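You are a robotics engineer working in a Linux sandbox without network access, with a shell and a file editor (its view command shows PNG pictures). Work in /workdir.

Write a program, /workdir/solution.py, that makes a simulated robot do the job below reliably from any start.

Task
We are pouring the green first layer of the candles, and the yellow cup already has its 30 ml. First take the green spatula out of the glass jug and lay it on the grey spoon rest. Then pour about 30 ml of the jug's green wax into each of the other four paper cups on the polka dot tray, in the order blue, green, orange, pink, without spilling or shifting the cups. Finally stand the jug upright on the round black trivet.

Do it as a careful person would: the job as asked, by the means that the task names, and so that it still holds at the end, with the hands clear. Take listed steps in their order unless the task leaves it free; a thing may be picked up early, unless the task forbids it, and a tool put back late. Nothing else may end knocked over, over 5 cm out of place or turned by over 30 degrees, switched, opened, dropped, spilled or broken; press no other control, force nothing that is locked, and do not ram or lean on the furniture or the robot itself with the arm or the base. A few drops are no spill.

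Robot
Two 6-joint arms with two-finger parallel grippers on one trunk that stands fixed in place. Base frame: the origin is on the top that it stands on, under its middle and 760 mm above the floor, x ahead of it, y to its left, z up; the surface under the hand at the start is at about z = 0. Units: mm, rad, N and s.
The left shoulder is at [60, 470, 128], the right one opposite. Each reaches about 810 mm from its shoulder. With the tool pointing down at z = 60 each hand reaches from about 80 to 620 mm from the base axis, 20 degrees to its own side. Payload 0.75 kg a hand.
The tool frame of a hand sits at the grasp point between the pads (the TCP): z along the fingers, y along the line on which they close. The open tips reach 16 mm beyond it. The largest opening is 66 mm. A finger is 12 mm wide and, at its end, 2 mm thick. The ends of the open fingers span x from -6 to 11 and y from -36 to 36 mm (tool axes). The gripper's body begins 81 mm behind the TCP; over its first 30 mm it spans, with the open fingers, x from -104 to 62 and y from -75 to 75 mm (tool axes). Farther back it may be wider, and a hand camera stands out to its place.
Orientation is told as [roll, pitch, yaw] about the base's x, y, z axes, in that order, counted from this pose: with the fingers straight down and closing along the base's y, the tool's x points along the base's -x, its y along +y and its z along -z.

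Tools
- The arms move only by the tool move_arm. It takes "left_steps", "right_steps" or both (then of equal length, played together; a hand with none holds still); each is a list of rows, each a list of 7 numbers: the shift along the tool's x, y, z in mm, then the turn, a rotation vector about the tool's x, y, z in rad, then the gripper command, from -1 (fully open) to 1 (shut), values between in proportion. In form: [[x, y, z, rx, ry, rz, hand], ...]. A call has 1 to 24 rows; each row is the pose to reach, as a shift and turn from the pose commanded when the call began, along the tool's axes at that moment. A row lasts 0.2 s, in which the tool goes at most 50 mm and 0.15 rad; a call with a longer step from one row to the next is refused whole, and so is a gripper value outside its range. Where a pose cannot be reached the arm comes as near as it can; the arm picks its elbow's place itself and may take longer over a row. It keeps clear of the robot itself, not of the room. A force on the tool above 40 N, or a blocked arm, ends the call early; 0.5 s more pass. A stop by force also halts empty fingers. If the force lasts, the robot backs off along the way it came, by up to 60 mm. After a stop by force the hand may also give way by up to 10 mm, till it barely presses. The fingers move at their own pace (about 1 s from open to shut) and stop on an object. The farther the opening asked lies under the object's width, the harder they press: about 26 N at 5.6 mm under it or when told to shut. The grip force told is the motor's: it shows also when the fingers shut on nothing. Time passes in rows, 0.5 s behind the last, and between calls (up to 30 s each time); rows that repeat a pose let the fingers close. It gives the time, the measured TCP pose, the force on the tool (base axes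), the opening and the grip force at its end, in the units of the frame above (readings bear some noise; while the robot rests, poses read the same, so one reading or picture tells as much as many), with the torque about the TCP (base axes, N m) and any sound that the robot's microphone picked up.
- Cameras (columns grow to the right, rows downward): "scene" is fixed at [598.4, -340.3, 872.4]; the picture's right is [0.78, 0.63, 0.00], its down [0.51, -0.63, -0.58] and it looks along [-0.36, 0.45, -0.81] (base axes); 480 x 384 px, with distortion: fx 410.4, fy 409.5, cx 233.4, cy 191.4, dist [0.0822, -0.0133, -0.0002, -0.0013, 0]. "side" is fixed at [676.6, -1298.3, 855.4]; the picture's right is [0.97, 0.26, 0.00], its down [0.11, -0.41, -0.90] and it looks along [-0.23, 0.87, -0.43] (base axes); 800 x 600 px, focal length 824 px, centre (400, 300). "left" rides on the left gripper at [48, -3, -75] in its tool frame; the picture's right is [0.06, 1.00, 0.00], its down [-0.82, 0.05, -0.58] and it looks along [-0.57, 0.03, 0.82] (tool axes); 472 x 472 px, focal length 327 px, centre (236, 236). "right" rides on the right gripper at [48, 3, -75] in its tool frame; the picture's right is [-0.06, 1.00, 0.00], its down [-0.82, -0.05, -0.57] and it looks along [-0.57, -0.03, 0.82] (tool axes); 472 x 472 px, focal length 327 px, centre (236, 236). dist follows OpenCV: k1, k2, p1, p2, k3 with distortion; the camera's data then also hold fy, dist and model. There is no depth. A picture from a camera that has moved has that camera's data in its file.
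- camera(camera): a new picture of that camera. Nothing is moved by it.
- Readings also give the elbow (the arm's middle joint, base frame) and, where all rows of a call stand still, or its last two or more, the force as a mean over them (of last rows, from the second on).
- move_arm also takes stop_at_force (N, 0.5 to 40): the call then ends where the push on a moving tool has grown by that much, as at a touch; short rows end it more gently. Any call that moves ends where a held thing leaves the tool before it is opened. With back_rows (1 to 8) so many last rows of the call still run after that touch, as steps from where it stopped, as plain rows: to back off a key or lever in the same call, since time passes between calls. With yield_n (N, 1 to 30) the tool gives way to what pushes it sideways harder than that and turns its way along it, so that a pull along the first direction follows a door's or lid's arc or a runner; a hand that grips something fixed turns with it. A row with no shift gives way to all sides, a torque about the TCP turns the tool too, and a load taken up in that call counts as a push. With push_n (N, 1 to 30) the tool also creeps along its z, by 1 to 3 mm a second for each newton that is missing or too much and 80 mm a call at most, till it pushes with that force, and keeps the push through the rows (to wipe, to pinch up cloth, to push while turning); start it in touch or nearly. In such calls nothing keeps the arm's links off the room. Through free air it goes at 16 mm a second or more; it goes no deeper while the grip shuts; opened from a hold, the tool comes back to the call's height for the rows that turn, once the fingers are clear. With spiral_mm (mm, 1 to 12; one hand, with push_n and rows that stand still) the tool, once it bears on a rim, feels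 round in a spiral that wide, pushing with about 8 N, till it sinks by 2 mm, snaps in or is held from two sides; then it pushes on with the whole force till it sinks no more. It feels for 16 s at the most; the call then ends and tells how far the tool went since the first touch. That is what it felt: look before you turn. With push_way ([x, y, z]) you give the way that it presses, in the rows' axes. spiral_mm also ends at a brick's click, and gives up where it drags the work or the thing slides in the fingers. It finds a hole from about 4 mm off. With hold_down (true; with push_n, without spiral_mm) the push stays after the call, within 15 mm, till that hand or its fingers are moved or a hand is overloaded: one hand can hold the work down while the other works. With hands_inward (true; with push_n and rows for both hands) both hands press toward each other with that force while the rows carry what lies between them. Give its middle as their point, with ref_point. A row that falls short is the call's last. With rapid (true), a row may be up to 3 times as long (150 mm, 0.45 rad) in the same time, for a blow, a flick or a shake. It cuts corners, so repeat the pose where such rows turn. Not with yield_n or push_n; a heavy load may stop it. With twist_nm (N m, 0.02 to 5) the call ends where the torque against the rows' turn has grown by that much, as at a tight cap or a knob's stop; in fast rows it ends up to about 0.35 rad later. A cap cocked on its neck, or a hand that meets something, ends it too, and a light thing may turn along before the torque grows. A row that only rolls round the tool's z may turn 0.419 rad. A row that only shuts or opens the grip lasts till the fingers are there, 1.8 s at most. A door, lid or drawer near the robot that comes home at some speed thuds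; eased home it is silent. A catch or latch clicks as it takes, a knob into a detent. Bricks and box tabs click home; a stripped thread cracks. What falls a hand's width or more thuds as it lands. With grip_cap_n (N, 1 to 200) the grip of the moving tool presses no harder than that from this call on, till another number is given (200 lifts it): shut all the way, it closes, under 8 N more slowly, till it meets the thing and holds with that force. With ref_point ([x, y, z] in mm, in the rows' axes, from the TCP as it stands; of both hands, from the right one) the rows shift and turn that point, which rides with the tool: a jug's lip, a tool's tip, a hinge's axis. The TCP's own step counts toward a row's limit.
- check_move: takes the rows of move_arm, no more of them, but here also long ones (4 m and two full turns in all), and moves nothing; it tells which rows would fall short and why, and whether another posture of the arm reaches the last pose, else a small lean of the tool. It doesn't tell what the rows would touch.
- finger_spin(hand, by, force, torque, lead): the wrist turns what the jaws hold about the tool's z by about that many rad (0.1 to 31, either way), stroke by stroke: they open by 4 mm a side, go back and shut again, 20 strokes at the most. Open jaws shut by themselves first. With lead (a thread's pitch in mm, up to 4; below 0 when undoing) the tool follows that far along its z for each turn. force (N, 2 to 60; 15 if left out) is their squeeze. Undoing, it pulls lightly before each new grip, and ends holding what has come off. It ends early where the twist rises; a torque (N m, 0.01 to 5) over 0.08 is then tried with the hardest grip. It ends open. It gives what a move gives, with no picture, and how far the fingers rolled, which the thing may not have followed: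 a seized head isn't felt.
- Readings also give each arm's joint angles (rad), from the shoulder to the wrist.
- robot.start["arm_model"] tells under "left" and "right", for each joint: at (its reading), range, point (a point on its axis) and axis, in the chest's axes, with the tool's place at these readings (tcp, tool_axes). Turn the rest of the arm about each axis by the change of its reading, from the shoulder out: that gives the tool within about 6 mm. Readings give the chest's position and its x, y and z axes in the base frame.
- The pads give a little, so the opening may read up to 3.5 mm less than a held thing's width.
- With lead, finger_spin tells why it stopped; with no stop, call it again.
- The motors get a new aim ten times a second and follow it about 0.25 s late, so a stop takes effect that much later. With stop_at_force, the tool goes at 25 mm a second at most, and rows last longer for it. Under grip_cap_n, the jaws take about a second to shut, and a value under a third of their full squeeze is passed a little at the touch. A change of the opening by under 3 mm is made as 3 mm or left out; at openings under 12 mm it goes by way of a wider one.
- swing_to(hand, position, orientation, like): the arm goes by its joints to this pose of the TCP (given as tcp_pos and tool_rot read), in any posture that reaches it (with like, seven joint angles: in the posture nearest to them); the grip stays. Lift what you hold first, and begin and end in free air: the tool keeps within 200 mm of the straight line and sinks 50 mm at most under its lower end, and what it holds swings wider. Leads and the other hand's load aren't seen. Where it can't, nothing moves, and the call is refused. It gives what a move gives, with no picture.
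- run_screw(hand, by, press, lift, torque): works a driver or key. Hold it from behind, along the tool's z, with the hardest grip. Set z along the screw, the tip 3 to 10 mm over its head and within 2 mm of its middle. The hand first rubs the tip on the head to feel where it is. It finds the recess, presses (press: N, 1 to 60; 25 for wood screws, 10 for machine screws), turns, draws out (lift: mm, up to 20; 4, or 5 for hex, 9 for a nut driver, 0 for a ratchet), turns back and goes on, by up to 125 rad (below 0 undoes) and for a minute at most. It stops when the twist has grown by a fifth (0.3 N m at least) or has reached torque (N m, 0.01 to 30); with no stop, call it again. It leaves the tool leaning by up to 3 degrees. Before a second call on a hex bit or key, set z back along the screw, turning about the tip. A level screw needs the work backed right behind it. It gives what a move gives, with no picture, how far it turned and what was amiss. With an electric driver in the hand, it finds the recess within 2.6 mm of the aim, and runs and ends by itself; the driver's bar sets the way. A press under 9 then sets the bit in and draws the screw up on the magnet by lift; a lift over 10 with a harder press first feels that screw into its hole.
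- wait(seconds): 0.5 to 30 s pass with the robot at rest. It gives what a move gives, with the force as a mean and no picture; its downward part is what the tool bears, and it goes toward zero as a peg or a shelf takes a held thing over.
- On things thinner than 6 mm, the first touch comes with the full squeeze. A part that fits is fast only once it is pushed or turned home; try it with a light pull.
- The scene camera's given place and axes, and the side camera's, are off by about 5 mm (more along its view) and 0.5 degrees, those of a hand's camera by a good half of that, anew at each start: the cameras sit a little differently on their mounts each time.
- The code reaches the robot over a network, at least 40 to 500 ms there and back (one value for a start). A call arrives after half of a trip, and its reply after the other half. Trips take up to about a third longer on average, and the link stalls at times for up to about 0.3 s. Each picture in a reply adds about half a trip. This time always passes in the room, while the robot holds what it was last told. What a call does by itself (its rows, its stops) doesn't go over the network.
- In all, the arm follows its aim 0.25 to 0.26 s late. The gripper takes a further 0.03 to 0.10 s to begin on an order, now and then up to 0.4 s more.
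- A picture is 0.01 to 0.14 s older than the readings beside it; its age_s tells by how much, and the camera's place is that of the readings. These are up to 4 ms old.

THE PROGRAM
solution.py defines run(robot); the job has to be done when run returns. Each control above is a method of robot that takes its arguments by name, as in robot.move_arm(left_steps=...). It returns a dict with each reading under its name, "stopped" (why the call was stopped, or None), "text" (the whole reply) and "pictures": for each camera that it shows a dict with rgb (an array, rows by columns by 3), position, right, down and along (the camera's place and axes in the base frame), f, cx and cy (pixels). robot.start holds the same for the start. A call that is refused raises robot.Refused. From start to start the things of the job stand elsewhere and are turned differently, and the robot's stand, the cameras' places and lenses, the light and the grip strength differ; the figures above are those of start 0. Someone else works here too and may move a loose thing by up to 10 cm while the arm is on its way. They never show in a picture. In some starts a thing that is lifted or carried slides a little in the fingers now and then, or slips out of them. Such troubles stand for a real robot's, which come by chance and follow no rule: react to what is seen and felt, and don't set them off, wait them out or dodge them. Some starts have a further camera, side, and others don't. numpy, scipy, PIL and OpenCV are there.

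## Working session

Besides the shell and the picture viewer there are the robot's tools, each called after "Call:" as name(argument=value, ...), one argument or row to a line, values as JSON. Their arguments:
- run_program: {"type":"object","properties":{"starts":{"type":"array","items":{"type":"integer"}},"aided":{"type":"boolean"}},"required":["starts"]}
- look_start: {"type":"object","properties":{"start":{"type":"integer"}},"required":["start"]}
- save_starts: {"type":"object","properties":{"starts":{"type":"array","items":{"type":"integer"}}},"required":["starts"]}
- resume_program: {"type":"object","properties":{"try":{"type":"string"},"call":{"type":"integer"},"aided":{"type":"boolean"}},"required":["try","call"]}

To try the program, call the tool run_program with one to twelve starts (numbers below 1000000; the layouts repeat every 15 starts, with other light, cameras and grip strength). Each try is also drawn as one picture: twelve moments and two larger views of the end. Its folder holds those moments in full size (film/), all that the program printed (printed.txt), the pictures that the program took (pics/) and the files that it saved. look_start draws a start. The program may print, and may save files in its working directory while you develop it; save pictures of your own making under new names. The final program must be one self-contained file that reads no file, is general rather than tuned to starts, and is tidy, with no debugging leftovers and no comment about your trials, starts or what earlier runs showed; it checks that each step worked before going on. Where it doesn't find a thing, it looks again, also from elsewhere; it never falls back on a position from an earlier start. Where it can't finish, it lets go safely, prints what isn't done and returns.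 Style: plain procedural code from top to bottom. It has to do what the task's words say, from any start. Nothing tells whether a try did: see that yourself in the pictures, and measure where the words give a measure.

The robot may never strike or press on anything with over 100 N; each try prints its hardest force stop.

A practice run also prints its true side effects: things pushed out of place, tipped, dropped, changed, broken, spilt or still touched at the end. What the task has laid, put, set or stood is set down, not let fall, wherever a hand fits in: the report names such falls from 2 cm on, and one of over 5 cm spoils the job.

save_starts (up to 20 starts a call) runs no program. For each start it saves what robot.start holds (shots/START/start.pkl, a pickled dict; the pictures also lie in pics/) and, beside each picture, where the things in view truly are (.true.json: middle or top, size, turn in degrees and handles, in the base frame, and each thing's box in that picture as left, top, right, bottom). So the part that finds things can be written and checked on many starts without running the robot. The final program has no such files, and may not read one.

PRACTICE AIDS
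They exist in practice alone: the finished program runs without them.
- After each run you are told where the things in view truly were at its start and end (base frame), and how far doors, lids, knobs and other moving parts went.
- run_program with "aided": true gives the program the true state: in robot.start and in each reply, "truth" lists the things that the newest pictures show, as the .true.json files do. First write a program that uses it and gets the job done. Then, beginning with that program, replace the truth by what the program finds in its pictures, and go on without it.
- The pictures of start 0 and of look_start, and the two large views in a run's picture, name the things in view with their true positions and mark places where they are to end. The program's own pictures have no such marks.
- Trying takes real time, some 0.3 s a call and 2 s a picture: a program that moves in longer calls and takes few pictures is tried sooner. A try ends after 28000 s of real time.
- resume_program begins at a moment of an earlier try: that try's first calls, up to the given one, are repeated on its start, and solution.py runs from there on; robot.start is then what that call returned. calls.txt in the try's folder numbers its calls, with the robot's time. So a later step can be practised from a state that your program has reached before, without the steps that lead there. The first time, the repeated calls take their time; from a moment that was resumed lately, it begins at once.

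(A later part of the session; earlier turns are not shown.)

Call:
run_program(
  starts=[23,28,101,102,103,104,105,106,107,108,112,115],
)

```text
start 23: the program ran to its end; ended at 444 s after 296 calls; force stops 0; side effects: none; picture: runs/018_start23/film.png
truly, at the start (base frame, mm): silicone spatula middle [447.0, 195.0, 94.0], turned 73.0 degrees; spoon rest middle [260.0, 270.0, 15.0], turned -90.0 degrees; glass measuring jug middle [448.0, 171.0, 49.0], turned -132.0 degrees; wicked paper cup middle [333.0, -59.0, 44.0], turned 35.0 degrees; wicked paper cup middle [213.0, -77.0, 44.0], turned -177.0 degrees; wicked paper cup middle [287.0, 34.0, 44.0], turned -10.0 degrees; wicked paper cup middle [391.0, 28.0, 44.0], turned 20.0 degrees; trivet top [580.0, 40.0, 18.0], turned -90.0 degrees; candle wick middle [348.0, -32.0, 80.0]; candle wick middle [298.0, 6.0, 76.0]; candle wick middle [225.0, -50.0, 68.0]; candle wick middle [347.0, -146.0, 82.0]; candle wick middle [385.0, -8.0, 77.0]; wicked paper cup middle [317.0, -149.0, 44.0], turned -65.0 degrees; polka dot tray middle [303.0, -29.0, 20.0], turned -112.0 degrees; craft stick middle [332.0, 415.0, 1.0], turned -66.0 degrees
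truly, at the end (base frame, mm): silicone spatula middle [263.0, 273.0, 18.0], turned 90.0 degrees; spoon rest middle [264.0, 270.0, 15.0], turned -90.0 degrees; glass measuring jug middle [590.0, 60.0, 67.0], turned -96.0 degrees; wicked paper cup middle [333.0, -59.0, 44.0], turned 35.0 degrees; wicked paper cup middle [213.0, -77.0, 44.0], turned -177.0 degrees; wicked paper cup middle [287.0, 34.0, 44.0], turned -10.0 degrees; wicked paper cup middle [391.0, 28.0, 44.0], turned 20.0 degrees; trivet top [580.0, 40.0, 18.0], turned -90.0 degrees; steel wax pitcher middle [363.0, -576.0, 48.0], turned 60.0 degrees; craft stick middle [332.0, 415.0, 1.0], turned -66.0 degrees; craft stick middle [287.0, 447.0, 1.0], turned -81.0 degrees; steel wax pitcher middle [477.0, 456.0, 48.0], turned 10.0 degrees; craft stick middle [262.0, 419.0, 1.0], turned -88.0 degrees; left hot plate heat dial middle [473.0, -545.0, 43.0], turned to 210.0 degrees (shut 210.0, open 0.0); craft stick middle [247.0, 441.0, 1.0], turned -90.0 degrees; craft stick middle [233.0, 424.0, 1.0], turned -92.0 degrees
truly, parts that move: left hot plate heat dial turns from 210 (shut) to 0 (open) degrees: 210 at the start, 210 to 210 on the way, 210 at the end
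blue cup: 33 ml
green cup: 31 ml
orange cup: 32 ml
pink cup: 28 ml

start 28: the program ran to its end; ended at 669 s after 354 calls; force stops 0; side effects: none; picture: runs/018_start28/film.png
truly, at the start (base frame, mm): silicone spatula middle [447.0, 195.0, 94.0], turned 73.0 degrees; spoon rest middle [260.0, 270.0, 15.0], turned -90.0 degrees; glass measuring jug middle [448.0, 171.0, 49.0], turned -132.0 degrees; wicked paper cup middle [333.0, -59.0, 44.0], turned 35.0 degrees; wicked paper cup middle [216.0, -85.0, 44.0], turned 6.0 degrees; wicked paper cup middle [287.0, 34.0, 44.0], turned -10.0 degrees; wicked paper cup middle [391.0, 28.0, 44.0], turned 20.0 degrees; trivet top [580.0, 40.0, 18.0], turned -90.0 degrees; candle wick middle [348.0, -32.0, 80.0]; candle wick middle [298.0, 6.0, 76.0]; candle wick middle [347.0, -146.0, 82.0]; candle wick middle [206.0, -113.0, 68.0]; candle wick middle [385.0, -8.0, 77.0]; wicked paper cup middle [317.0, -149.0, 44.0], turned -65.0 degrees; polka dot tray middle [303.0, -29.0, 20.0], turned -112.0 degrees; craft stick middle [332.0, 415.0, 1.0], turned -66.0 degrees
truly, at the end (base frame, mm): silicone spatula middle [264.0, 275.0, 18.0], turned 89.0 degrees; spoon rest middle [266.0, 270.0, 15.0], turned -92.0 degrees; glass measuring jug middle [585.0, 55.0, 67.0], turned -97.0 degrees; wicked paper cup middle [333.0, -59.0, 44.0], turned 35.0 degrees; wicked paper cup middle [216.0, -85.0, 44.0], turned 6.0 degrees; wicked paper cup middle [287.0, 34.0, 44.0], turned -10.0 degrees; wicked paper cup middle [391.0, 28.0, 44.0], turned 20.0 degrees; trivet top [580.0, 40.0, 18.0], turned -90.0 degrees; steel wax pitcher middle [363.0, -576.0, 48.0], turned 60.0 degrees; craft stick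 middle [332.0, 415.0, 1.0], turned -66.0 degrees; craft stick middle [287.0, 447.0, 1.0], turned -81.0 degrees; steel wax pitcher middle [477.0, 456.0, 48.0], turned 10.0 degrees; left hot plate heat dial middle [473.0, -545.0, 43.0], turned to 210.0 degrees (shut 210.0, open 0.0); craft stick middle [263.0, 419.0, 1.0], turned -87.0 degrees; craft stick middle [247.0, 441.0, 1.0], turned -90.0 degrees; craft stick middle [233.0, 424.0, 1.0], turned -92.0 degrees
truly, parts that move: left hot plate heat dial turns from 210 (shut) to 0 (open) degrees: 210 at the start, 210 to 210 on the way, 210 at the end
blue cup: 32 ml
green cup: 28 ml
orange cup: 28 ml
pink cup: 28 ml

start 101: the program ran to its end; ended at 500 s after 319 calls; force stops 0; side effects: none; picture: runs/018_start101/film.png
truly, at the start (base frame, mm): silicone spatula middle [447.0, 195.0, 94.0], turned 73.0 degrees; spoon rest middle [260.0, 270.0, 15.0], turned -90.0 degrees; glass measuring jug middle [448.0, 171.0, 49.0], turned -132.0 degrees; wicked paper cup middle [333.0, -59.0, 44.0], turned 35.0 degrees; wicked paper cup middle [213.0, -81.0, 44.0], turned -179.0 degrees; wicked paper cup middle [287.0, 34.0, 44.0], turned -10.0 degrees; wicked paper cup middle [391.0, 28.0, 44.0], turned 20.0 degrees; trivet top [580.0, 40.0, 18.0], turned -90.0 degrees; steel wax pitcher middle [363.0, -576.0, 48.0], turned 60.0 degrees; candle wick middle [298.0, 6.0, 76.0]; left hot plate heat dial middle [473.0, -545.0, 43.0], turned to 210.0 degrees (shut 210.0, open 0.0); candle wick middle [385.0, -8.0, 77.0]; candle wick middle [348.0, -31.0, 80.0]; candle wick middle [225.0, -54.0, 68.0]; craft stick middle [262.0, 419.0, 1.0], turned -88.0 degrees; craft stick middle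 [332.0, 415.0, 1.0], turned -66.0 degrees
truly, at the end (base frame, mm): silicone spatula middle [263.0, 275.0, 18.0], turned 90.0 degrees; spoon rest middle [265.0, 270.0, 15.0], turned -91.0 degrees; glass measuring jug middle [574.0, 64.0, 67.0], turned -113.0 degrees; wicked paper cup middle [333.0, -59.0, 44.0], turned 35.0 degrees; wicked paper cup middle [213.0, -81.0, 44.0], turned -179.0 degrees; wicked paper cup middle [287.0, 34.0, 44.0], turned -10.0 degrees; wicked paper cup middle [391.0, 28.0, 44.0], turned 20.0 degrees; trivet top [580.0, 40.0, 18.0], turned -90.0 degrees; steel wax pitcher middle [363.0, -576.0, 48.0], turned 60.0 degrees; craft stick middle [332.0, 415.0, 1.0], turned -66.0 degrees; craft stick middle [287.0, 447.0, 1.0], turned -81.0 degrees; steel wax pitcher middle [477.0, 456.0, 48.0], turned 10.0 degrees; craft stick middle [262.0, 419.0, 1.0], turned -88.0 degrees; left hot plate heat dial middle [473.0, -545.0, 43.0], turned to 210.0 degrees (shut 210.0, open 0.0); craft stick middle [247.0, 441.0, 1.0], turned -90.0 degrees; craft stick middle [232.0, 424.0, 1.0], turned -91.0 degrees
truly, parts that move: left hot plate heat dial turns from 210 (shut) to 0 (open) degrees: 210 at the start, 210 to 210 on the way, 210 at the end
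blue cup: 31 ml
green cup: 32 ml
orange cup: 30 ml
pink cup: 28 ml

start 102: the program ran to its end; ended at 439 s after 317 calls; force stops 0; side effects: none; picture: runs/018_start102/film.png
truly, at the start (base frame, mm): silicone spatula middle [447.0, 195.0, 94.0], turned 73.0 degrees; spoon rest middle [260.0, 270.0, 15.0], turned -90.0 degrees; glass measuring jug middle [448.0, 171.0, 49.0], turned -132.0 degrees; wicked paper cup middle [333.0, -59.0, 44.0], turned 35.0 degrees; wicked paper cup middle [246.0, -58.0, 44.0], turned -50.0 degrees; wicked paper cup middle [272.0, 59.0, 44.0], turned -2.0 degrees; wicked paper cup middle [391.0, 28.0, 44.0], turned 20.0 degrees; trivet top [580.0, 40.0, 18.0], turned -90.0 degrees; candle wick middle [348.0, -32.0, 80.0]; candle wick middle [287.0, 33.0, 76.0]; candle wick middle [218.0, -66.0, 68.0]; candle wick middle [347.0, -146.0, 82.0]; candle wick middle [385.0, -8.0, 77.0]; wicked paper cup middle [317.0, -149.0, 44.0], turned -65.0 degrees; polka dot tray middle [303.0, -29.0, 20.0], turned -112.0 degrees; craft stick middle [332.0, 415.0, 1.0], turned -66.0 degrees
truly, at the end (base frame, mm): silicone spatula middle [255.0, 275.0, 17.0], turned 89.0 degrees; spoon rest middle [261.0, 270.0, 15.0], turned -91.0 degrees; glass measuring jug middle [578.0, 52.0, 67.0], turned -97.0 degrees; wicked paper cup middle [333.0, -59.0, 44.0], turned 35.0 degrees; wicked paper cup middle [246.0, -58.0, 44.0], turned -50.0 degrees; wicked paper cup middle [272.0, 59.0, 44.0], turned -2.0 degrees; wicked paper cup middle [391.0, 28.0, 44.0], turned 20.0 degrees; trivet top [580.0, 40.0, 18.0], turned -90.0 degrees; steel wax pitcher middle [363.0, -576.0, 48.0], turned 60.0 degrees; steel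 wax pitcher middle [477.0, 456.0, 48.0], turned 10.0 degrees; craft stick middle [332.0, 415.0, 1.0], turned -66.0 degrees; craft stick middle [287.0, 447.0, 1.0], turned -81.0 degrees; craft stick middle [263.0, 419.0, 1.0], turned -88.0 degrees; left hot plate heat dial middle [473.0, -545.0, 43.0], turned to 210.0 degrees (shut 210.0, open 0.0); craft stick middle [247.0, 441.0, 1.0], turned -90.0 degrees; craft stick middle [233.0, 424.0, 1.0], turned -92.0 degrees
truly, parts that move: left hot plate heat dial turns from 210 (shut) to 0 (open) degrees: 210 at the start, 210 to 210 on the way, 210 at the end
blue cup: 32 ml
green cup: 31 ml
orange cup: 33 ml
pink cup: 29 ml

start 103: the program ran to its end; ended at 411 s after 310 calls; force stops 0; side effects: none; picture: runs/018_start103/film.png
truly, at the start (base frame, mm): silicone spatula middle [447.0, 195.0, 94.0], turned 73.0 degrees; spoon rest middle [260.0, 270.0, 15.0], turned -90.0 degrees; glass measuring jug middle [448.0, 171.0, 49.0], turned -132.0 degrees; wicked paper cup middle [333.0, -59.0, 44.0], turned 35.0 degrees; wicked paper cup middle [216.0, -85.0, 44.0], turned 6.0 degrees; wicked paper cup middle [287.0, 34.0, 44.0], turned -10.0 degrees; wicked paper cup middle [391.0, 28.0, 44.0], turned 20.0 degrees; trivet top [580.0, 40.0, 18.0], turned -90.0 degrees; candle wick middle [348.0, -31.0, 80.0]; candle wick middle [347.0, -146.0, 82.0]; candle wick middle [298.0, 6.0, 76.0]; candle wick middle [206.0, -113.0, 68.0]; candle wick middle [385.0, -8.0, 77.0]; wicked paper cup middle [317.0, -149.0, 44.0], turned -65.0 degrees; polka dot tray middle [303.0, -29.0, 20.0], turned -112.0 degrees; craft stick middle [332.0, 415.0, 1.0], turned -66.0 degrees
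truly, at the end (base frame, mm): silicone spatula middle [266.0, 276.0, 17.0], turned 90.0 degrees; spoon rest middle [264.0, 270.0, 15.0], turned -90.0 degrees; glass measuring jug middle [584.0, 58.0, 67.0], turned -96.0 degrees; wicked paper cup middle [333.0, -59.0, 44.0], turned 35.0 degrees; wicked paper cup middle [216.0, -85.0, 44.0], turned 6.0 degrees; wicked paper cup middle [287.0, 34.0, 44.0], turned -10.0 degrees; wicked paper cup middle [391.0, 28.0, 44.0], turned 20.0 degrees; trivet top [580.0, 40.0, 18.0], turned -90.0 degrees; steel wax pitcher middle [363.0, -576.0, 48.0], turned 60.0 degrees; craft stick middle [332.0, 415.0, 1.0], turned -66.0 degrees; steel wax pitcher middle [477.0, 456.0, 48.0], turned 10.0 degrees; craft stick middle [287.0, 447.0, 1.0], turned -81.0 degrees; craft stick middle [262.0, 419.0, 1.0], turned -88.0 degrees; left hot plate heat dial middle [473.0, -545.0, 43.0], turned to 210.0 degrees (shut 210.0, open 0.0); craft stick middle [247.0, 441.0, 1.0], turned -90.0 degrees; craft stick middle [232.0, 424.0, 1.0], turned -91.0 degrees
truly, parts that move: left hot plate heat dial turns from 210 (shut) to 0 (open) degrees: 210 at the start, 210 to 210 on the way, 210 at the end
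blue cup: 31 ml
green cup: 31 ml
orange cup: 32 ml
pink cup: 29 ml

start 104: the program ran to its end; ended at 414 s after 312 calls; force stops 0; side effects: none; picture: runs/018_start104/film.png
truly, at the start (base frame, mm): silicone spatula middle [447.0, 195.0, 94.0], turned 73.0 degrees; spoon rest middle [260.0, 270.0, 15.0], turned -90.0 degrees; glass measuring jug middle [448.0, 171.0, 49.0], turned -132.0 degrees; wicked paper cup middle [333.0, -59.0, 44.0], turned 35.0 degrees; wicked paper cup middle [246.0, -58.0, 44.0], turned -50.0 degrees; wicked paper cup middle [291.0, 78.0, 44.0], turned 4.0 degrees; wicked paper cup middle [391.0, 28.0, 44.0], turned 20.0 degrees; trivet top [580.0, 40.0, 18.0], turned -90.0 degrees; candle wick middle [348.0, -32.0, 80.0]; candle wick middle [218.0, -66.0, 68.0]; candle wick middle [347.0, -146.0, 82.0]; candle wick middle [385.0, -8.0, 77.0]; candle wick middle [309.0, 54.0, 76.0]; wicked paper cup middle [317.0, -149.0, 44.0], turned -65.0 degrees; polka dot tray middle [303.0, -29.0, 20.0], turned -112.0 degrees; craft stick middle [332.0, 415.0, 1.0], turned -66.0 degrees
truly, at the end (base frame, mm): silicone spatula middle [263.0, 274.0, 18.0], turned 89.0 degrees; spoon rest middle [263.0, 269.0, 15.0], turned -89.0 degrees; glass measuring jug middle [586.0, 54.0, 67.0], turned -97.0 degrees; wicked paper cup middle [333.0, -59.0, 44.0], turned 35.0 degrees; wicked paper cup middle [246.0, -58.0, 44.0], turned -50.0 degrees; wicked paper cup middle [291.0, 78.0, 44.0], turned 4.0 degrees; wicked paper cup middle [391.0, 28.0, 44.0], turned 20.0 degrees; steel wax pitcher middle [363.0, -576.0, 48.0], turned 60.0 degrees; steel wax pitcher middle [477.0, 456.0, 48.0], turned 10.0 degrees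; craft stick middle [332.0, 415.0, 1.0], turned -66.0 degrees; craft stick middle [287.0, 447.0, 1.0], turned -81.0 degrees; craft stick middle [262.0, 419.0, 1.0], turned -88.0 degrees; left hot plate heat dial middle [473.0, -545.0, 43.0], turned to 210.0 degrees (shut 210.0, open 0.0); craft stick middle [247.0, 441.0, 1.0], turned -90.0 degrees; craft stick middle [233.0, 424.0, 1.0], turned -92.0 degrees; craft stick middle [220.0, 435.0, 1.0], turned -92.0 degrees
truly, parts that move: left hot plate heat dial turns from 210 (shut) to 0 (open) degrees: 210 at the start, 210 to 210 on the way, 210 at the end
blue cup: 32 ml
green cup: 31 ml
orange cup: 31 ml
pink cup: 28 ml

start 105: the program ran to its end; ended at 505 s after 307 calls; force stops 0; side effects: none; picture: runs/018_start105/film.png
truly, at the start (base frame, mm): silicone spatula middle [447.0, 195.0, 94.0], turned 73.0 degrees; spoon rest middle [260.0, 270.0, 15.0], turned -90.0 degrees; glass measuring jug middle [448.0, 171.0, 49.0], turned -132.0 degrees; wicked paper cup middle [333.0, -59.0, 44.0], turned 35.0 degrees; wicked paper cup middle [208.0, -102.0, 44.0], turned -13.0 degrees; wicked paper cup middle [282.0, 46.0, 44.0], turned 80.0 degrees; wicked paper cup middle [391.0, 28.0, 44.0], turned 20.0 degrees; trivet top [580.0, 40.0, 18.0], turned -90.0 degrees; candle wick middle [348.0, -32.0, 80.0]; candle wick middle [347.0, -146.0, 82.0]; candle wick middle [385.0, -8.0, 77.0]; candle wick middle [310.0, 57.0, 76.0]; candle wick middle [189.0, -125.0, 68.0]; wicked paper cup middle [317.0, -149.0, 44.0], turned -65.0 degrees; polka dot tray middle [303.0, -29.0, 20.0], turned -112.0 degrees; craft stick middle [332.0, 415.0, 1.0], turned -66.0 degrees
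truly, at the end (base frame, mm): silicone spatula middle [263.0, 275.0, 18.0], turned 90.0 degrees; spoon rest middle [264.0, 270.0, 15.0], turned -90.0 degrees; glass measuring jug middle [578.0, 59.0, 67.0], turned -94.0 degrees; wicked paper cup middle [333.0, -59.0, 44.0], turned 35.0 degrees; wicked paper cup middle [208.0, -102.0, 44.0], turned -13.0 degrees; wicked paper cup middle [282.0, 46.0, 44.0], turned 80.0 degrees; wicked paper cup middle [391.0, 28.0, 44.0], turned 20.0 degrees; trivet top [580.0, 40.0, 18.0], turned -90.0 degrees; steel wax pitcher middle [363.0, -576.0, 48.0], turned 60.0 degrees; steel wax pitcher middle [477.0, 456.0, 48.0], turned 10.0 degrees; craft stick middle [332.0, 415.0, 1.0], turned -66.0 degrees; craft stick middle [287.0, 447.0, 1.0], turned -81.0 degrees; craft stick middle [262.0, 419.0, 1.0], turned -88.0 degrees; craft stick middle [247.0, 441.0, 1.0], turned -90.0 degrees; left hot plate heat dial middle [473.0, -545.0, 43.0], turned to 210.0 degrees (shut 210.0, open 0.0); craft stick middle [233.0, 424.0, 1.0], turned -92.0 degrees
truly, parts that move: left hot plate heat dial turns from 210 (shut) to 0 (open) degrees: 210 at the start, 210 to 210 on the way, 210 at the end
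blue cup: 29 ml
green cup: 29 ml
orange cup: 30 ml
pink cup: 29 ml

start 106: the program ran to its end; ended at 502 s after 316 calls; force stops 0; side effects: none; picture: runs/018_start106/film.png
truly, at the start (base frame, mm): silicone spatula middle [447.0, 195.0, 94.0], turned 73.0 degrees; spoon rest middle [260.0, 270.0, 15.0], turned -90.0 degrees; glass measuring jug middle [448.0, 171.0, 49.0], turned -132.0 degrees; wicked paper cup middle [333.0, -59.0, 44.0], turned 35.0 degrees; wicked paper cup middle [246.0, -58.0, 44.0], turned -50.0 degrees; wicked paper cup middle [285.0, 60.0, 44.0], turned 8.0 degrees; wicked paper cup middle [391.0, 28.0, 44.0], turned 20.0 degrees; trivet top [580.0, 40.0, 18.0], turned -90.0 degrees; candle wick middle [348.0, -32.0, 80.0]; candle wick middle [218.0, -66.0, 68.0]; candle wick middle [347.0, -146.0, 82.0]; candle wick middle [304.0, 37.0, 76.0]; candle wick middle [385.0, -8.0, 77.0]; wicked paper cup middle [317.0, -149.0, 44.0], turned -65.0 degrees; polka dot tray middle [303.0, -29.0, 20.0], turned -112.0 degrees; craft stick middle [332.0, 415.0, 1.0], turned -66.0 degrees
truly, at the end (base frame, mm): silicone spatula middle [262.0, 273.0, 18.0], turned 90.0 degrees; spoon rest middle [266.0, 270.0, 15.0], turned -92.0 degrees; glass measuring jug middle [583.0, 60.0, 67.0], turned -95.0 degrees; wicked paper cup middle [333.0, -59.0, 44.0], turned 35.0 degrees; wicked paper cup middle [246.0, -58.0, 44.0], turned -50.0 degrees; wicked paper cup middle [285.0, 60.0, 44.0], turned 8.0 degrees; wicked paper cup middle [391.0, 28.0, 44.0], turned 20.0 degrees; trivet top [580.0, 40.0, 18.0], turned -90.0 degrees; steel wax pitcher middle [363.0, -576.0, 48.0], turned 60.0 degrees; steel wax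 pitcher middle [477.0, 456.0, 48.0], turned 10.0 degrees; craft stick middle [332.0, 415.0, 1.0], turned -66.0 degrees; craft stick middle [287.0, 447.0, 1.0], turned -81.0 degrees; craft stick middle [262.0, 419.0, 1.0], turned -88.0 degrees; left hot plate heat dial middle [473.0, -545.0, 43.0], turned to 210.0 degrees (shut 210.0, open 0.0); craft stick middle [247.0, 441.0, 1.0], turned -90.0 degrees; craft stick middle [233.0, 424.0, 1.0], turned -92.0 degrees
truly, parts that move: left hot plate heat dial turns from 210 (shut) to 0 (open) degrees: 210 at the start, 210 to 210 on the way, 210 at the end
blue cup: 30 ml
green cup: 30 ml
orange cup: 30 ml
pink cup: 29 ml

start 107: the program ran to its end; ended at 378 s after 309 calls; force stops 0; side effects: none; picture: runs/018_start107/film.png
truly, at the start (base frame, mm): silicone spatula middle [447.0, 195.0, 94.0], turned 73.0 degrees; spoon rest middle [260.0, 270.0, 15.0], turned -90.0 degrees; glass measuring jug middle [448.0, 171.0, 49.0], turned -132.0 degrees; wicked paper cup middle [333.0, -59.0, 44.0], turned 35.0 degrees; wicked paper cup middle [246.0, -58.0, 44.0], turned -50.0 degrees; wicked paper cup middle [283.0, 57.0, 44.0], turned -120.0 degrees; wicked paper cup middle [391.0, 28.0, 44.0], turned 20.0 degrees; trivet top [580.0, 40.0, 18.0], turned -90.0 degrees; candle wick middle [348.0, -32.0, 80.0]; candle wick middle [218.0, -66.0, 68.0]; candle wick middle [253.0, 56.0, 76.0]; candle wick middle [385.0, -8.0, 77.0]; candle wick middle [347.0, -146.0, 82.0]; wicked paper cup middle [317.0, -149.0, 44.0], turned -65.0 degrees; polka dot tray middle [303.0, -29.0, 20.0], turned -112.0 degrees; craft stick middle [332.0, 415.0, 1.0], turned -66.0 degrees
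truly, at the end (base frame, mm): silicone spatula middle [261.0, 275.0, 18.0], turned 90.0 degrees; spoon rest middle [265.0, 270.0, 15.0], turned -91.0 degrees; glass measuring jug middle [584.0, 54.0, 67.0], turned -100.0 degrees; wicked paper cup middle [333.0, -59.0, 44.0], turned 35.0 degrees; wicked paper cup middle [246.0, -58.0, 44.0], turned -50.0 degrees; wicked paper cup middle [283.0, 57.0, 44.0], turned -120.0 degrees; wicked paper cup middle [391.0, 28.0, 44.0], turned 20.0 degrees; steel wax pitcher middle [363.0, -576.0, 48.0], turned 60.0 degrees; craft stick middle [332.0, 415.0, 1.0], turned -66.0 degrees; craft stick middle [287.0, 447.0, 1.0], turned -81.0 degrees; steel wax pitcher middle [477.0, 456.0, 48.0], turned 10.0 degrees; left hot plate heat dial middle [473.0, -545.0, 43.0], turned to 210.0 degrees (shut 210.0, open 0.0); craft stick middle [262.0, 419.0, 1.0], turned -88.0 degrees; craft stick middle [247.0, 441.0, 1.0], turned -90.0 degrees; craft stick middle [233.0, 424.0, 1.0], turned -92.0 degrees; craft stick middle [220.0, 435.0, 1.0], turned -92.0 degrees
truly, parts that move: left hot plate heat dial turns from 210 (shut) to 0 (open) degrees: 210 at the start, 210 to 210 on the way, 210 at the end
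blue cup: 32 ml
green cup: 32 ml
orange cup: 28 ml
pink cup: 30 ml

start 108: the program ran to its end; ended at 565 s after 323 calls; force stops 0; side effects: none; picture: runs/018_start108/film.png
truly, at the start (base frame, mm): silicone spatula middle [447.0, 195.0, 94.0], turned 73.0 degrees; spoon rest middle [260.0, 270.0, 15.0], turned -90.0 degrees; glass measuring jug middle [448.0, 171.0, 49.0], turned -132.0 degrees; wicked paper cup middle [333.0, -59.0, 44.0], turned 35.0 degrees; wicked paper cup middle [246.0, -58.0, 44.0], turned -50.0 degrees; wicked paper cup middle [285.0, 64.0, 44.0], turned -12.0 degrees; wicked paper cup middle [391.0, 28.0, 44.0], turned 20.0 degrees; trivet top [580.0, 40.0, 18.0], turned -90.0 degrees; candle wick middle [295.0, 36.0, 76.0]; steel wax pitcher middle [363.0, -576.0, 48.0], turned 60.0 degrees; candle wick middle [385.0, -8.0, 77.0]; candle wick middle [348.0, -31.0, 80.0]; left hot plate heat dial middle [473.0, -545.0, 43.0], turned to 210.0 degrees (shut 210.0, open 0.0); candle wick middle [218.0, -66.0, 68.0]; craft stick middle [332.0, 415.0, 1.0], turned -66.0 degrees; craft stick middle [262.0, 419.0, 1.0], turned -88.0 degrees
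truly, at the end (base frame, mm): silicone spatula middle [264.0, 275.0, 18.0], turned 90.0 degrees; spoon rest middle [264.0, 270.0, 15.0], turned -90.0 degrees; glass measuring jug middle [589.0, 64.0, 67.0], turned -96.0 degrees; wicked paper cup middle [333.0, -59.0, 44.0], turned 35.0 degrees; wicked paper cup middle [246.0, -58.0, 44.0], turned -50.0 degrees; wicked paper cup middle [285.0, 64.0, 44.0], turned -12.0 degrees; wicked paper cup middle [391.0, 28.0, 44.0], turned 20.0 degrees; steel wax pitcher middle [363.0, -576.0, 48.0], turned 60.0 degrees; steel wax pitcher middle [477.0, 456.0, 48.0], turned 10.0 degrees; craft stick middle [332.0, 415.0, 1.0], turned -66.0 degrees; craft stick middle [287.0, 447.0, 1.0], turned -81.0 degrees; craft stick middle [262.0, 419.0, 1.0], turned -88.0 degrees; left hot plate heat dial middle [473.0, -545.0, 43.0], turned to 210.0 degrees (shut 210.0, open 0.0); craft stick middle [247.0, 441.0, 1.0], turned -90.0 degrees; craft stick middle [232.0, 424.0, 1.0], turned -91.0 degrees; craft stick middle [220.0, 435.0, 1.0], turned -92.0 degrees
truly, parts that move: left hot plate heat dial turns from 210 (shut) to 0 (open) degrees: 210 at the start, 210 to 210 on the way, 210 at the end
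blue cup: 28 ml
green cup: 29 ml
orange cup: 31 ml
pink cup: 28 ml

start 112: the program ran to its end; ended at 447 s after 333 calls; force stops 0; side effects: none; picture: runs/018_start112/film.png
truly, at the start (base frame, mm): silicone spatula middle [447.0, 195.0, 94.0], turned 73.0 degrees; spoon rest middle [260.0, 270.0, 15.0], turned -90.0 degrees; glass measuring jug middle [448.0, 171.0, 49.0], turned -132.0 degrees; wicked paper cup middle [333.0, -59.0, 44.0], turned 35.0 degrees; wicked paper cup middle [209.0, -100.0, 44.0], turned -94.0 degrees; wicked paper cup middle [284.0, 50.0, 44.0], turned 82.0 degrees; wicked paper cup middle [391.0, 28.0, 44.0], turned 20.0 degrees; trivet top [580.0, 40.0, 18.0], turned -90.0 degrees; candle wick middle [348.0, -31.0, 80.0]; candle wick middle [347.0, -146.0, 82.0]; candle wick middle [183.0, -85.0, 68.0]; candle wick middle [385.0, -8.0, 77.0]; candle wick middle [311.0, 62.0, 76.0]; wicked paper cup middle [317.0, -149.0, 44.0], turned -65.0 degrees; polka dot tray middle [303.0, -29.0, 20.0], turned -112.0 degrees; craft stick middle [332.0, 415.0, 1.0], turned -66.0 degrees
truly, at the end (base frame, mm): silicone spatula middle [263.0, 273.0, 18.0], turned 91.0 degrees; spoon rest middle [263.0, 270.0, 15.0], turned -89.0 degrees; glass measuring jug middle [576.0, 62.0, 67.0], turned -98.0 degrees; wicked paper cup middle [333.0, -59.0, 44.0], turned 35.0 degrees; wicked paper cup middle [209.0, -100.0, 44.0], turned -94.0 degrees; wicked paper cup middle [284.0, 50.0, 44.0], turned 82.0 degrees; wicked paper cup middle [391.0, 28.0, 44.0], turned 20.0 degrees; trivet top [580.0, 40.0, 18.0], turned -90.0 degrees; steel wax pitcher middle [363.0, -576.0, 48.0], turned 60.0 degrees; craft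 stick middle [332.0, 415.0, 1.0], turned -66.0 degrees; steel wax pitcher middle [477.0, 456.0, 48.0], turned 10.0 degrees; craft stick middle [287.0, 447.0, 1.0], turned -81.0 degrees; craft stick middle [262.0, 419.0, 1.0], turned -88.0 degrees; craft stick middle [247.0, 441.0, 1.0], turned -90.0 degrees; left hot plate heat dial middle [473.0, -545.0, 43.0], turned to 210.0 degrees (shut 210.0, open 0.0); craft stick middle [232.0, 424.0, 1.0], turned -91.0 degrees
truly, parts that move: left hot plate heat dial turns from 210 (shut) to 0 (open) degrees: 210 at the start, 210 to 210 on the way, 210 at the end
blue cup: 34 ml
green cup: 33 ml
orange cup: 32 ml
pink cup: 28 ml

start 115: the program ran to its end; ended at 396 s after 310 calls; force stops 0; side effects: none; picture: runs/018_start115/film.png
truly, at the start (base frame, mm): silicone spatula middle [447.0, 195.0, 94.0], turned 73.0 degrees; spoon rest middle [260.0, 270.0, 15.0], turned -90.0 degrees; glass measuring jug middle [448.0, 171.0, 49.0], turned -132.0 degrees; wicked paper cup middle [333.0, -59.0, 44.0], turned 35.0 degrees; wicked paper cup middle [232.0, -29.0, 44.0], turned 1.0 degrees; wicked paper cup middle [289.0, 85.0, 44.0], turned 81.0 degrees; wicked paper cup middle [391.0, 28.0, 44.0], turned 20.0 degrees; trivet top [580.0, 40.0, 18.0], turned -90.0 degrees; candle wick middle [348.0, -32.0, 80.0]; candle wick middle [220.0, -56.0, 68.0]; candle wick middle [347.0, -146.0, 82.0]; candle wick middle [316.0, 97.0, 76.0]; candle wick middle [385.0, -8.0, 77.0]; wicked paper cup middle [317.0, -149.0, 44.0], turned -65.0 degrees; polka dot tray middle [303.0, -29.0, 20.0], turned -112.0 degrees; craft stick middle [332.0, 415.0, 1.0], turned -66.0 degrees
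truly, at the end (base frame, mm): silicone spatula middle [255.0, 274.0, 17.0], turned 91.0 degrees; spoon rest middle [261.0, 270.0, 15.0], turned -91.0 degrees; glass measuring jug middle [577.0, 60.0, 67.0], turned -124.0 degrees; wicked paper cup middle [333.0, -59.0, 44.0], turned 35.0 degrees; wicked paper cup middle [232.0, -29.0, 44.0], turned 1.0 degrees; wicked paper cup middle [289.0, 85.0, 44.0], turned 81.0 degrees; wicked paper cup middle [391.0, 28.0, 44.0], turned 20.0 degrees; trivet top [580.0, 40.0, 18.0], turned -90.0 degrees; steel wax pitcher middle [363.0, -576.0, 48.0], turned 60.0 degrees; craft stick middle [332.0, 415.0, 1.0], turned -66.0 degrees; craft stick middle [287.0, 447.0, 1.0], turned -81.0 degrees; craft stick middle [262.0, 419.0, 1.0], turned -88.0 degrees; steel wax pitcher middle [477.0, 456.0, 48.0], turned 10.0 degrees; craft stick middle [247.0, 441.0, 1.0], turned -90.0 degrees; left hot plate heat dial middle [473.0, -545.0, 43.0], turned to 210.0 degrees (shut 210.0, open 0.0); craft stick middle [233.0, 424.0, 1.0], turned -92.0 degrees
truly, parts that move: left hot plate heat dial turns from 210 (shut) to 0 (open) degrees: 210 at the start, 210 to 210 on the way, 210 at the end
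blue cup: 30 ml
green cup: 33 ml
orange cup: 30 ml
pink cup: 27 ml
```

```bash
cd /workdir; ls; python dev/stat.py 018; wc -l src/*
```

```text
dev
pics
runs
shots
solution.py
src
start0
view
start101 fill (167.1 167.2 162.1) 46.3 first 44.0 b31.4 g31.9 o30.2 p27.8 | pre 0.0 | stand -100 [-11.2   4.3  -0.6] 0.8 -35.4 FAIL 
start102 fill (164.3 160.6 159.1) 47.0 first 50.1 b32.3 g30.8 o32.8 p28.6 | pre 0.0 | stand -95 [-0.7 -1.7  0.5] 0.4 7.8 FAIL 
start103 fill (167.3 168.4 166.0) 46.2 first 48.4 b30.7 g30.7 o32.0 p28.9 | pre 0.0 | stand -95 [ 2.9  0.7 -0.6] 0.1 -5.1 FAIL 
start104 fill (165.3 163.6 161.2) 46.7 first 48.9 b32.0 g30.8 o31.1 p28.4 | pre 0.0 | stand -95 [ 3.7 -0.3 -0.7] 1.0 -54.9 FAIL 
start105 fill (158.2 159.7 145.6) 47.3 first 47.7 b28.5 g29.1 o30.1 p29.0 | pre 0.0 | stand -95 [-0.7  4.4 -1.2] 0.8 -94.3 FAIL 
start106 fill (169.4 162.3 172.6) 46.0 first 48.2 b29.9 g26.9 g30.4* o29.5 p28.7 | pre 0.0 | stand -95 [-0.8  5.9 -0.2] 2.8 6.6 FAIL 
start107 fill (157.0 155.9 149.5) 47.5 first 48.8 b31.8 g31.8 o28.5 p29.8 | pre 0.0 | stand -100 [-0.   1.6 -1.6] 0.7 -57.1 FAIL 
start108 fill (157.6 153.4 156.4) 47.5 first 48.8 b28.1 g29.3 o31.3 p27.9 | pre 0.0 | stand -95 [ 0.7  5.7 -1.4] 2.7 7.8 FAIL 
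start112 fill (178.1 176.9 167.3) 45.2 first 45.6 b34.0 g32.8 o0.0 o32.1 p28.3 | pre 0.0 | stand -100 [-5.9  6.3  0.4] 0.4 -56.6 FAILFAIL 
start115 fill (154.0 151.7 151.6) 48.0 first 48.4 b30.1 g32.8 o30.3 p27.3 | pre 0.0 | stand -100 [-12.3   6.5  -0.9] 1.9 -122.8 FAIL 
start23 fill (172.9 173.4 166.9) 45.6 first 47.8 b33.0 g30.5 o31.6 p28.3 | pre 0.0 | stand -95 [-0.5  5.5 -1.9] 3.1 -6.7 FAIL 
start28 fill (154.5 158.7 148.2) 47.7 first 49.0 b32.4 g27.7 o26.4 o28.3* p28.2 | pre 0.0 | stand -95 [ 4.   0.2 -1.2] 0.8 10.3 FAIL 
final-level 8.5 +- 1.6; final-reading 7.8 +- 2.2; final 30.1 +- 1.8 [-0.09649241 13.98983336]
   56 src/a_head.py
   96 src/b_kin.py
  183 src/c_move.py
  299 src/d_vis.py
   94 src/e_find.py
  170 src/f_spatula.py
  316 src/g_jug.py
   45 src/h_run.py
 1259 total
```

```bash
cd /workdir; cat src/a_head.py src/b_kin.py src/c_move.py
```

```text
"""Spatula onto the spoon rest, 30 ml of wax into each of four cups, jug onto the trivet.

The left hand does the work and the right hand's camera watches it. Lengths are in mm and
angles in degrees, except joint angles and rotation vectors, which are in rad. A pose is a
position p and a rotation matrix R.
"""
from itertools import product

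import cv2
import numpy as np
from scipy.ndimage import label, map_coordinates
from scipy.optimize import least_squares
from scipy.spatial.transform import Rotation

# The robot
HANDS = ("left", "right")
JOINTS = [0, 1, 3, 4, 5, 6]
UP = np.array([0.0, 0.0, 1.0])
TOOL_DOWN = np.diag([-1.0, 1.0, -1.0])
PARK = np.array([0.1, -0.35, 1.6, 0.0, 1.75, 0.1])
FLYING_HEIGHT = 225
FINGERTIPS = np.array([[7.8, -33, 16], [-2, -33, 16], [7.8, 33, 16], [-2, 33, 16]])
HAND_BALLS = np.array([[2, 33, 4, 12], [2, -33, 4, 12], [0, 40, -35, 28], [0, -40, -35, 28], [0, 0, -30, 25],
                       [0, 40, -97, 38], [0, -40, -97, 38], [-68, 0, -100, 42], [42, 0, -92, 28],
                       [0, 0, -150, 50], [0, 0, -200, 50]], float)
TRUNK = np.array([[10 - 0.2 * z, 0, z, 45] for z in range(50, 600, 50)], float)
TABLE_MIDDLE = np.array([380.0, 0.0, 0.0])
HAND_CAMERA_SPREAD = np.array([2, 2, 4, 0.006, 0.006, 0.006, 0.015, 0.015, 0.02, 0.04, 0.04, 0.04])
FIXED_CAMERA_SPREAD = np.array([5, 5, 8, 0.01, 0.01, 0.01, 1, 1, 1, 1, 1, 1])
LEVEL = np.array([20, 20, 0.01, 1e-4, 1e-4, 0.3])
FREE = np.array([15, 15, 15, 0.15, 0.2, 0.2])
IN_HAND = np.array([6, 6, 10, 0.12, 0.015, 0.1])

# The job and the shapes of its things. The jug's frame has its origin under its axis and x toward the spout.
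ORDER = ("blue", "green", "orange", "pink")
PORTION = 30.0
RUNNING_DIP = 8.7  # running wax stands lower at a cup's wall than still wax, by so many ml
EMPTY_TILT = 85.0
HUES = {"blue": 197, "green": 86, "orange": 32, "pink": 335, "yellow": 56}
CUP_RADIUS, CUP_TOP, WICK_TOP = 37.5, 82.0, 155.0
CUP_INSIDE = (7.6, 27.1, 82.0, 34.3)  # height and radius at the floor, and at the top
JUG_INSIDE = (5.0, 39.0, 97.0, 48.0)
TRIVET_TOP = 18.0
CARRY_HEIGHT = WICK_TOP + 20
LIP = np.array([64.0, 0.0, 97.0])
HANDLE = np.array([-85.0, 0.0, 60.0])
JUG_BALLS = np.array([[0, 0, 35, 56], [0, 0, 70, 58], [50, 0, 90, 18], [-75, 0, 60, 38]], float)
GIVE = 6.0  # the jug's weight tips it forward by so much between the pads

S = {}


class Failed(Exception):
    """A step could not be done."""


# ---------------------------------------------------------------- geometry and kinematics

def unit(v):
    return v / np.maximum(np.linalg.norm(v, axis=-1, keepdims=True), 1e-9)


def rot(vector):
    return cv2.Rodrigues(np.array(vector, float))[0]


def rotvec(R):
    return Rotation.from_matrix(R).as_rotvec()


def rot_z(degrees):
    return rot([0, 0, np.radians(degrees)])


def rot_y(degrees):
    return rot([0, np.radians(degrees), 0])


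def squared(axes):
    u, _, vt = np.linalg.svd(np.array(axes, float).T)
    return u @ vt


def bearing(v):
    return np.degrees(np.arctan2(v[1], v[0]))


def tool_axes(heading, lean):
    """Fingers lean from straight down toward heading; the camera trails behind them."""
    return rot_z(heading) @ rot_y(-lean) @ TOOL_DOWN


def read_pose(reply, hand):
    turn = Rotation.from_euler("xyz", reply[hand + "_tool_rot"]).as_matrix()
    return np.array(reply[hand + "_tcp_pos"], float), turn @ TOOL_DOWN


def chain(hand, q):
    """Tool position and axes, and each joint's point and axis, at the joint angles q."""
    arm = S["arm"][hand]
    R, t, points, axes = np.eye(3), np.zeros(3), [], []
    for point, axis, angle in zip(arm["point"], arm["axis"], q - arm["at"]):
        points.append(R @ point + t)
        axes.append(R @ axis)
        R = R @ rot(axis * angle)
        t = points[-1] - R @ point
    return R @ arm["tcp"] + t, R @ arm["axes"], np.array(points), np.array(axes)


def fk(hand, q):
    return chain(hand, q)[:2]


def ik(hand, p, R, seed):
    q = np.array(seed, float)
    for _ in range(30):
        p_now, R_now, points, axes = chain(hand, q)
        error = np.r_[(p - p_now) / 200, cv2.Rodrigues(R @ R_now.T)[0].ravel()]
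        if np.abs(error).max() < 1e-4:
            return q
        J = np.vstack([np.cross(axes, p_now - points).T / 200, axes.T])
        step = J.T @ np.linalg.solve(J @ J.T + 1e-4 * np.eye(6), error)
        q += step * min(1, 0.4 / np.abs(step).max())
    return None


def read_joints(hand, pose=None):
    seed = np.array(S["reply"][hand + "_joint angles"])[JOINTS]
    q = ik(hand, *(pose or read_pose(S["reply"], hand)), seed)
    return seed if q is None else q


def begin(robot):
    start = robot.start
    chest, frame = np.array(start["chest position"], float), squared(start["chest axes"])
    S.clear()
    S.update(robot=robot, reply=start, arm={}, mount={}, told={}, aim={}, trim={}, jaws={}, clear={}, tips={},
             places={}, holding=None, amounts=dict.fromkeys(ORDER, 0.0))
    S["error"] = {name: np.zeros(12) for name in start["pictures"]}
    for hand in HANDS:
        model, picture = start["arm_model"][hand], start["pictures"][hand]
        S["arm"][hand] = dict(
            at=np.array(model["at"])[JOINTS], range=np.array(model["range"])[JOINTS],
            point=np.array(model["point"])[JOINTS] @ frame.T + chest,
            axis=unit(np.array(model["axis"])[JOINTS]) @ frame.T,
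            tcp=frame @ model["tcp"] + chest, axes=frame @ squared(model["tool_axes"]))
        p, R = S["told"][hand] = read_pose(start, hand)
        axes = squared([picture["right"], picture["down"], picture["along"]])
        S["mount"][hand] = R.T @ (picture["position"] - p), R.T @ axes
        S["aim"][hand], S["trim"][hand], S["jaws"][hand] = read_joints(hand), np.zeros(6), -1.0


# ---------------------------------------------------------------- moving the arms
# Joint angles are the true ones: the readings plus the offsets found by calibrate().

def slack(hand, q):
    """How far (rad) a posture is from joint limits, the trunk, a straight elbow and a straight wrist."""
    if q is None:
        return -1.0
    read, limits = q - S["error"][hand][6:], S["arm"][hand]["range"]
    return min((read - limits[:, 0]).min() - 0.05, (limits[:, 1] - read).min() - 0.05,
               3 * (1.3 - read[0]), 0.6 * (read[2] - 0.7), abs(read[4]) - 0.12)


def posture(hand, p, R):
    """Joint angles for a tool pose, with the wrist's angle above zero; None if there are none."""
    wrist = p - 200 * R[:, 2] - S["arm"][hand]["point"][1]
    if np.linalg.norm(wrist) > 600:
        return None
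    swing = np.radians(bearing(wrist)) * np.sign(S["arm"][hand]["axis"][0, 2])
    for roll, spin in ((0, 0), (0, 2), (0, -2), (1.2, 0), (-1.2, 0)):
        q = ik(hand, p, R, [swing, 0.2, 1.4, roll, 0.8, spin])
        if q is not None:
            if q[4] < 0:
                q = q * [1, 1, 1, 1, -1, 1] + [0, 0, 0, np.pi, 0, np.pi]
            q = (q + np.pi) % (2 * np.pi) - np.pi
            if slack(hand, q) > 0:
                return q
    return None


def arm_balls(hand, q):
    """Balls (x, y, z, radius) that enclose the hand and the forearm."""
    p, R, points, _ = chain(hand, q)
    forearm = np.c_[np.linspace(points[2], p - 200 * R[:, 2], 5), np.full(5, 45)]
    return np.vstack([np.c_[HAND_BALLS[:, :3] @ R.T + p, HAND_BALLS[:, 3]], forearm])


def clearance(a, b):
    return (np.linalg.norm(a[:, None, :3] - b[:, :3], axis=2) - a[:, None, 3] - b[:, 3]).min()


def joints_now(hand):
    return read_joints(hand) + S["error"][hand][6:]


def tool_now(hand="left"):
    return fk(hand, joints_now(hand))


def opening():
    return S["reply"]["left_gripper_width"]


def play(hand, path, jaws=None, trim=None):
    """Runs through the postures, one a row, and tells whether it got to the end. The trim makes up for
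    sag and friction. While the right arm moves, a held jug is swirled a little."""
    if jaws is not None:
        S["jaws"][hand] = 1 - jaws / 33
    trims = np.linspace(S["trim"][hand], S["trim"][hand] if trim is None else trim, len(path) + 1)[1:]
    poses = [fk(hand, q - S["error"][hand][6:] + t) for q, t in zip(path, trims)]
    for first in range(0, len(poses), 24):
        (p0, R0), part = S["told"][hand], poses[first:first + 24]
        steps = {hand: [np.r_[(p - p0) @ R0, rotvec(R0.T @ R), S["jaws"][hand]].tolist() for p, R in part]}
        if hand == "right" and S["holding"] == "jug":
            phases = np.linspace(0, 2 * np.pi * round(len(part) / 6), len(part) + 1)[1:]
            steps["left"] = [[0, 0, 0, 0, 0, 0.03 * float(np.sin(phase)), 1] for phase in phases]
        S["reply"] = reply = S["robot"].move_arm(**{name + "_steps": rows for name, rows in steps.items()})
        if reply["stopped"] or "out of reach" in reply["text"]:
            for name in steps:
                S["told"][name], S["aim"][name] = read_pose(reply, name), joints_now(name)
            return False
        S["told"][hand] = part[-1]
    S["aim"][hand], S["trim"][hand] = path[-1], trims[-1]
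    return True


def eased(count):
    u = np.arange(1, count + 1) / count
    return u * u * (3 - 2 * u)


def timed(hand, path, pace):
    """Rows along the postures, at most pace mm long, that come to rest at the end of each call."""
    poses = [fk(hand, q) for q in path]
    steps = [max(np.linalg.norm(b[0] - a[0]), 320 * np.linalg.norm(rotvec(a[1].T @ b[1])), 130 * turn, 1e-6)
             for a, b, turn in zip(poses, poses[1:], np.abs(np.diff(path, axis=0)).max(1))]
    run = np.r_[0, np.cumsum(steps)]
    count = 2 + int(1.5 * run[-1] / pace)
    calls = -(-count // 24)
    shares = np.concatenate([call + eased(min(count, 24)) for call in range(calls)]) / calls
    return list(np.transpose([np.interp(shares * run[-1], run, angles) for angles in np.transpose(path)]))


def pose_path(hand, poses, q):
    """The postures along the poses, starting near q; None if one of them is out of reach."""
    path = []
    for p, R in poses:
        step = ik(hand, p, R, q)
        if slack(hand, step) < -0.04 or np.abs(step - q).max() > 0.4:
            return None
        q = step
        path.append(q)
    return path


def line_path(hand, q, p, R=None, pace=25, arch=0):
    """The rows from the posture q to a pose, straight or in an arch so high; None if out of reach."""
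    p0, R0 = fk(hand, q)
    turn = np.zeros(3) if R is None else rotvec(R @ R0.T)
    shares = np.linspace(0, 1, 2 + int(max(np.linalg.norm(p - p0), 320 * np.linalg.norm(turn), 3 * arch) / 6))
    path = pose_path(hand, [(p0 + (p - p0) * u + arch * np.sin(np.pi * u) * UP, rot(turn * u) @ R0) for u in shares], q)
    return path and timed(hand, path, pace)


def comfort(path):
    """The least slack on a path with the jug. Its load calls for a well bent elbow."""
    return min(min(slack("left", q), 0.5 * (q[2] - 1.0)) for q in path) if path else -1.0


def slide(p, R=None, pace=25, jaws=None, trim=None):
    """Moves the left tool in a straight line."""
    path = line_path("left", S["aim"]["left"], p, R, pace)
    return path is not None and play("left", path, jaws, trim)


def settle(hand="left", rounds=3, within=1.0):
    """Trims the command until the tool is where it is meant to be."""
    for _ in range(rounds):
        (p, R), (p_aim, R_aim) = tool_now(hand), fk(hand, S["aim"][hand])
        if max(np.linalg.norm(p - p_aim), 150 * np.linalg.norm(rotvec(R @ R_aim.T))) < within:
            break
        lag = np.clip(S["aim"][hand] - joints_now(hand), -0.05, 0.05)
        if not play(hand, [S["aim"][hand]] * 2, trim=S["trim"][hand] + 0.85 * lag):
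            break


def take_up_slack(path):
    """Leans each joint of the left arm toward the coming move until friction lets it follow."""
    start, change = joints_now("left"), path[-1] - S["aim"]["left"]
    way = np.sign(change) * (np.abs(change) > 0.02)
    for _ in range(5):
        way = way * (way * (joints_now("left") - start) < 0.002)
        if not (way.any() and play("left", [S["aim"]["left"]] * 2, trim=S["trim"]["left"] + 0.009 * way)):
            break


def set_jaws(width):
    return play("left", [S["aim"]["left"]], jaws=width)


def swing(hand, q, jaws=None):
    """Goes to a posture with the wrist bent the other way; both ends must be high and free."""
    read = q - S["error"][hand][6:]
    p, R = fk(hand, read)
    S["reply"] = S["robot"].swing_to(hand=hand, position=p.tolist(), like=np.insert(read, 2, 0).tolist(),
                                     orientation=Rotation.from_matrix(R @ TOOL_DOWN).as_euler("xyz").tolist())
    S["told"][hand], S["aim"][hand], S["trim"][hand] = (p, R), q, np.zeros(6)
    if S["reply"]["stopped"] or np.abs(joints_now(hand) - q).max() > 0.2:
        S["told"][hand], S["aim"][hand] = read_pose(S["reply"], hand), joints_now(hand)
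        return False
    return play(hand, [q], jaws)


def travel(hand, q, jaws=66):
    """Moves an empty hand to a posture, without dipping on the way."""
    for _ in range(3):
        q0 = S["aim"][hand]
        if q0[4] * q[4] < 0:
            arrived = swing(hand, q, jaws)
        else:
            path = np.linspace(q0, q, 13)
            heights = [fk(hand, step)[0][2] for step in path]
            path[:, 1] -= (min(heights[0], heights[-1]) - min(heights)) / 250 * np.sin(np.linspace(0, np.pi, 13))
            arrived = play(hand, timed(hand, path, 42), jaws, np.zeros(6))
        if arrived:
            return
    raise Failed(f"the {hand} arm is held up")


def park(hand):
    if np.abs(S["aim"][hand] - PARK).max() > 0.12:
        travel(hand, PARK)
```

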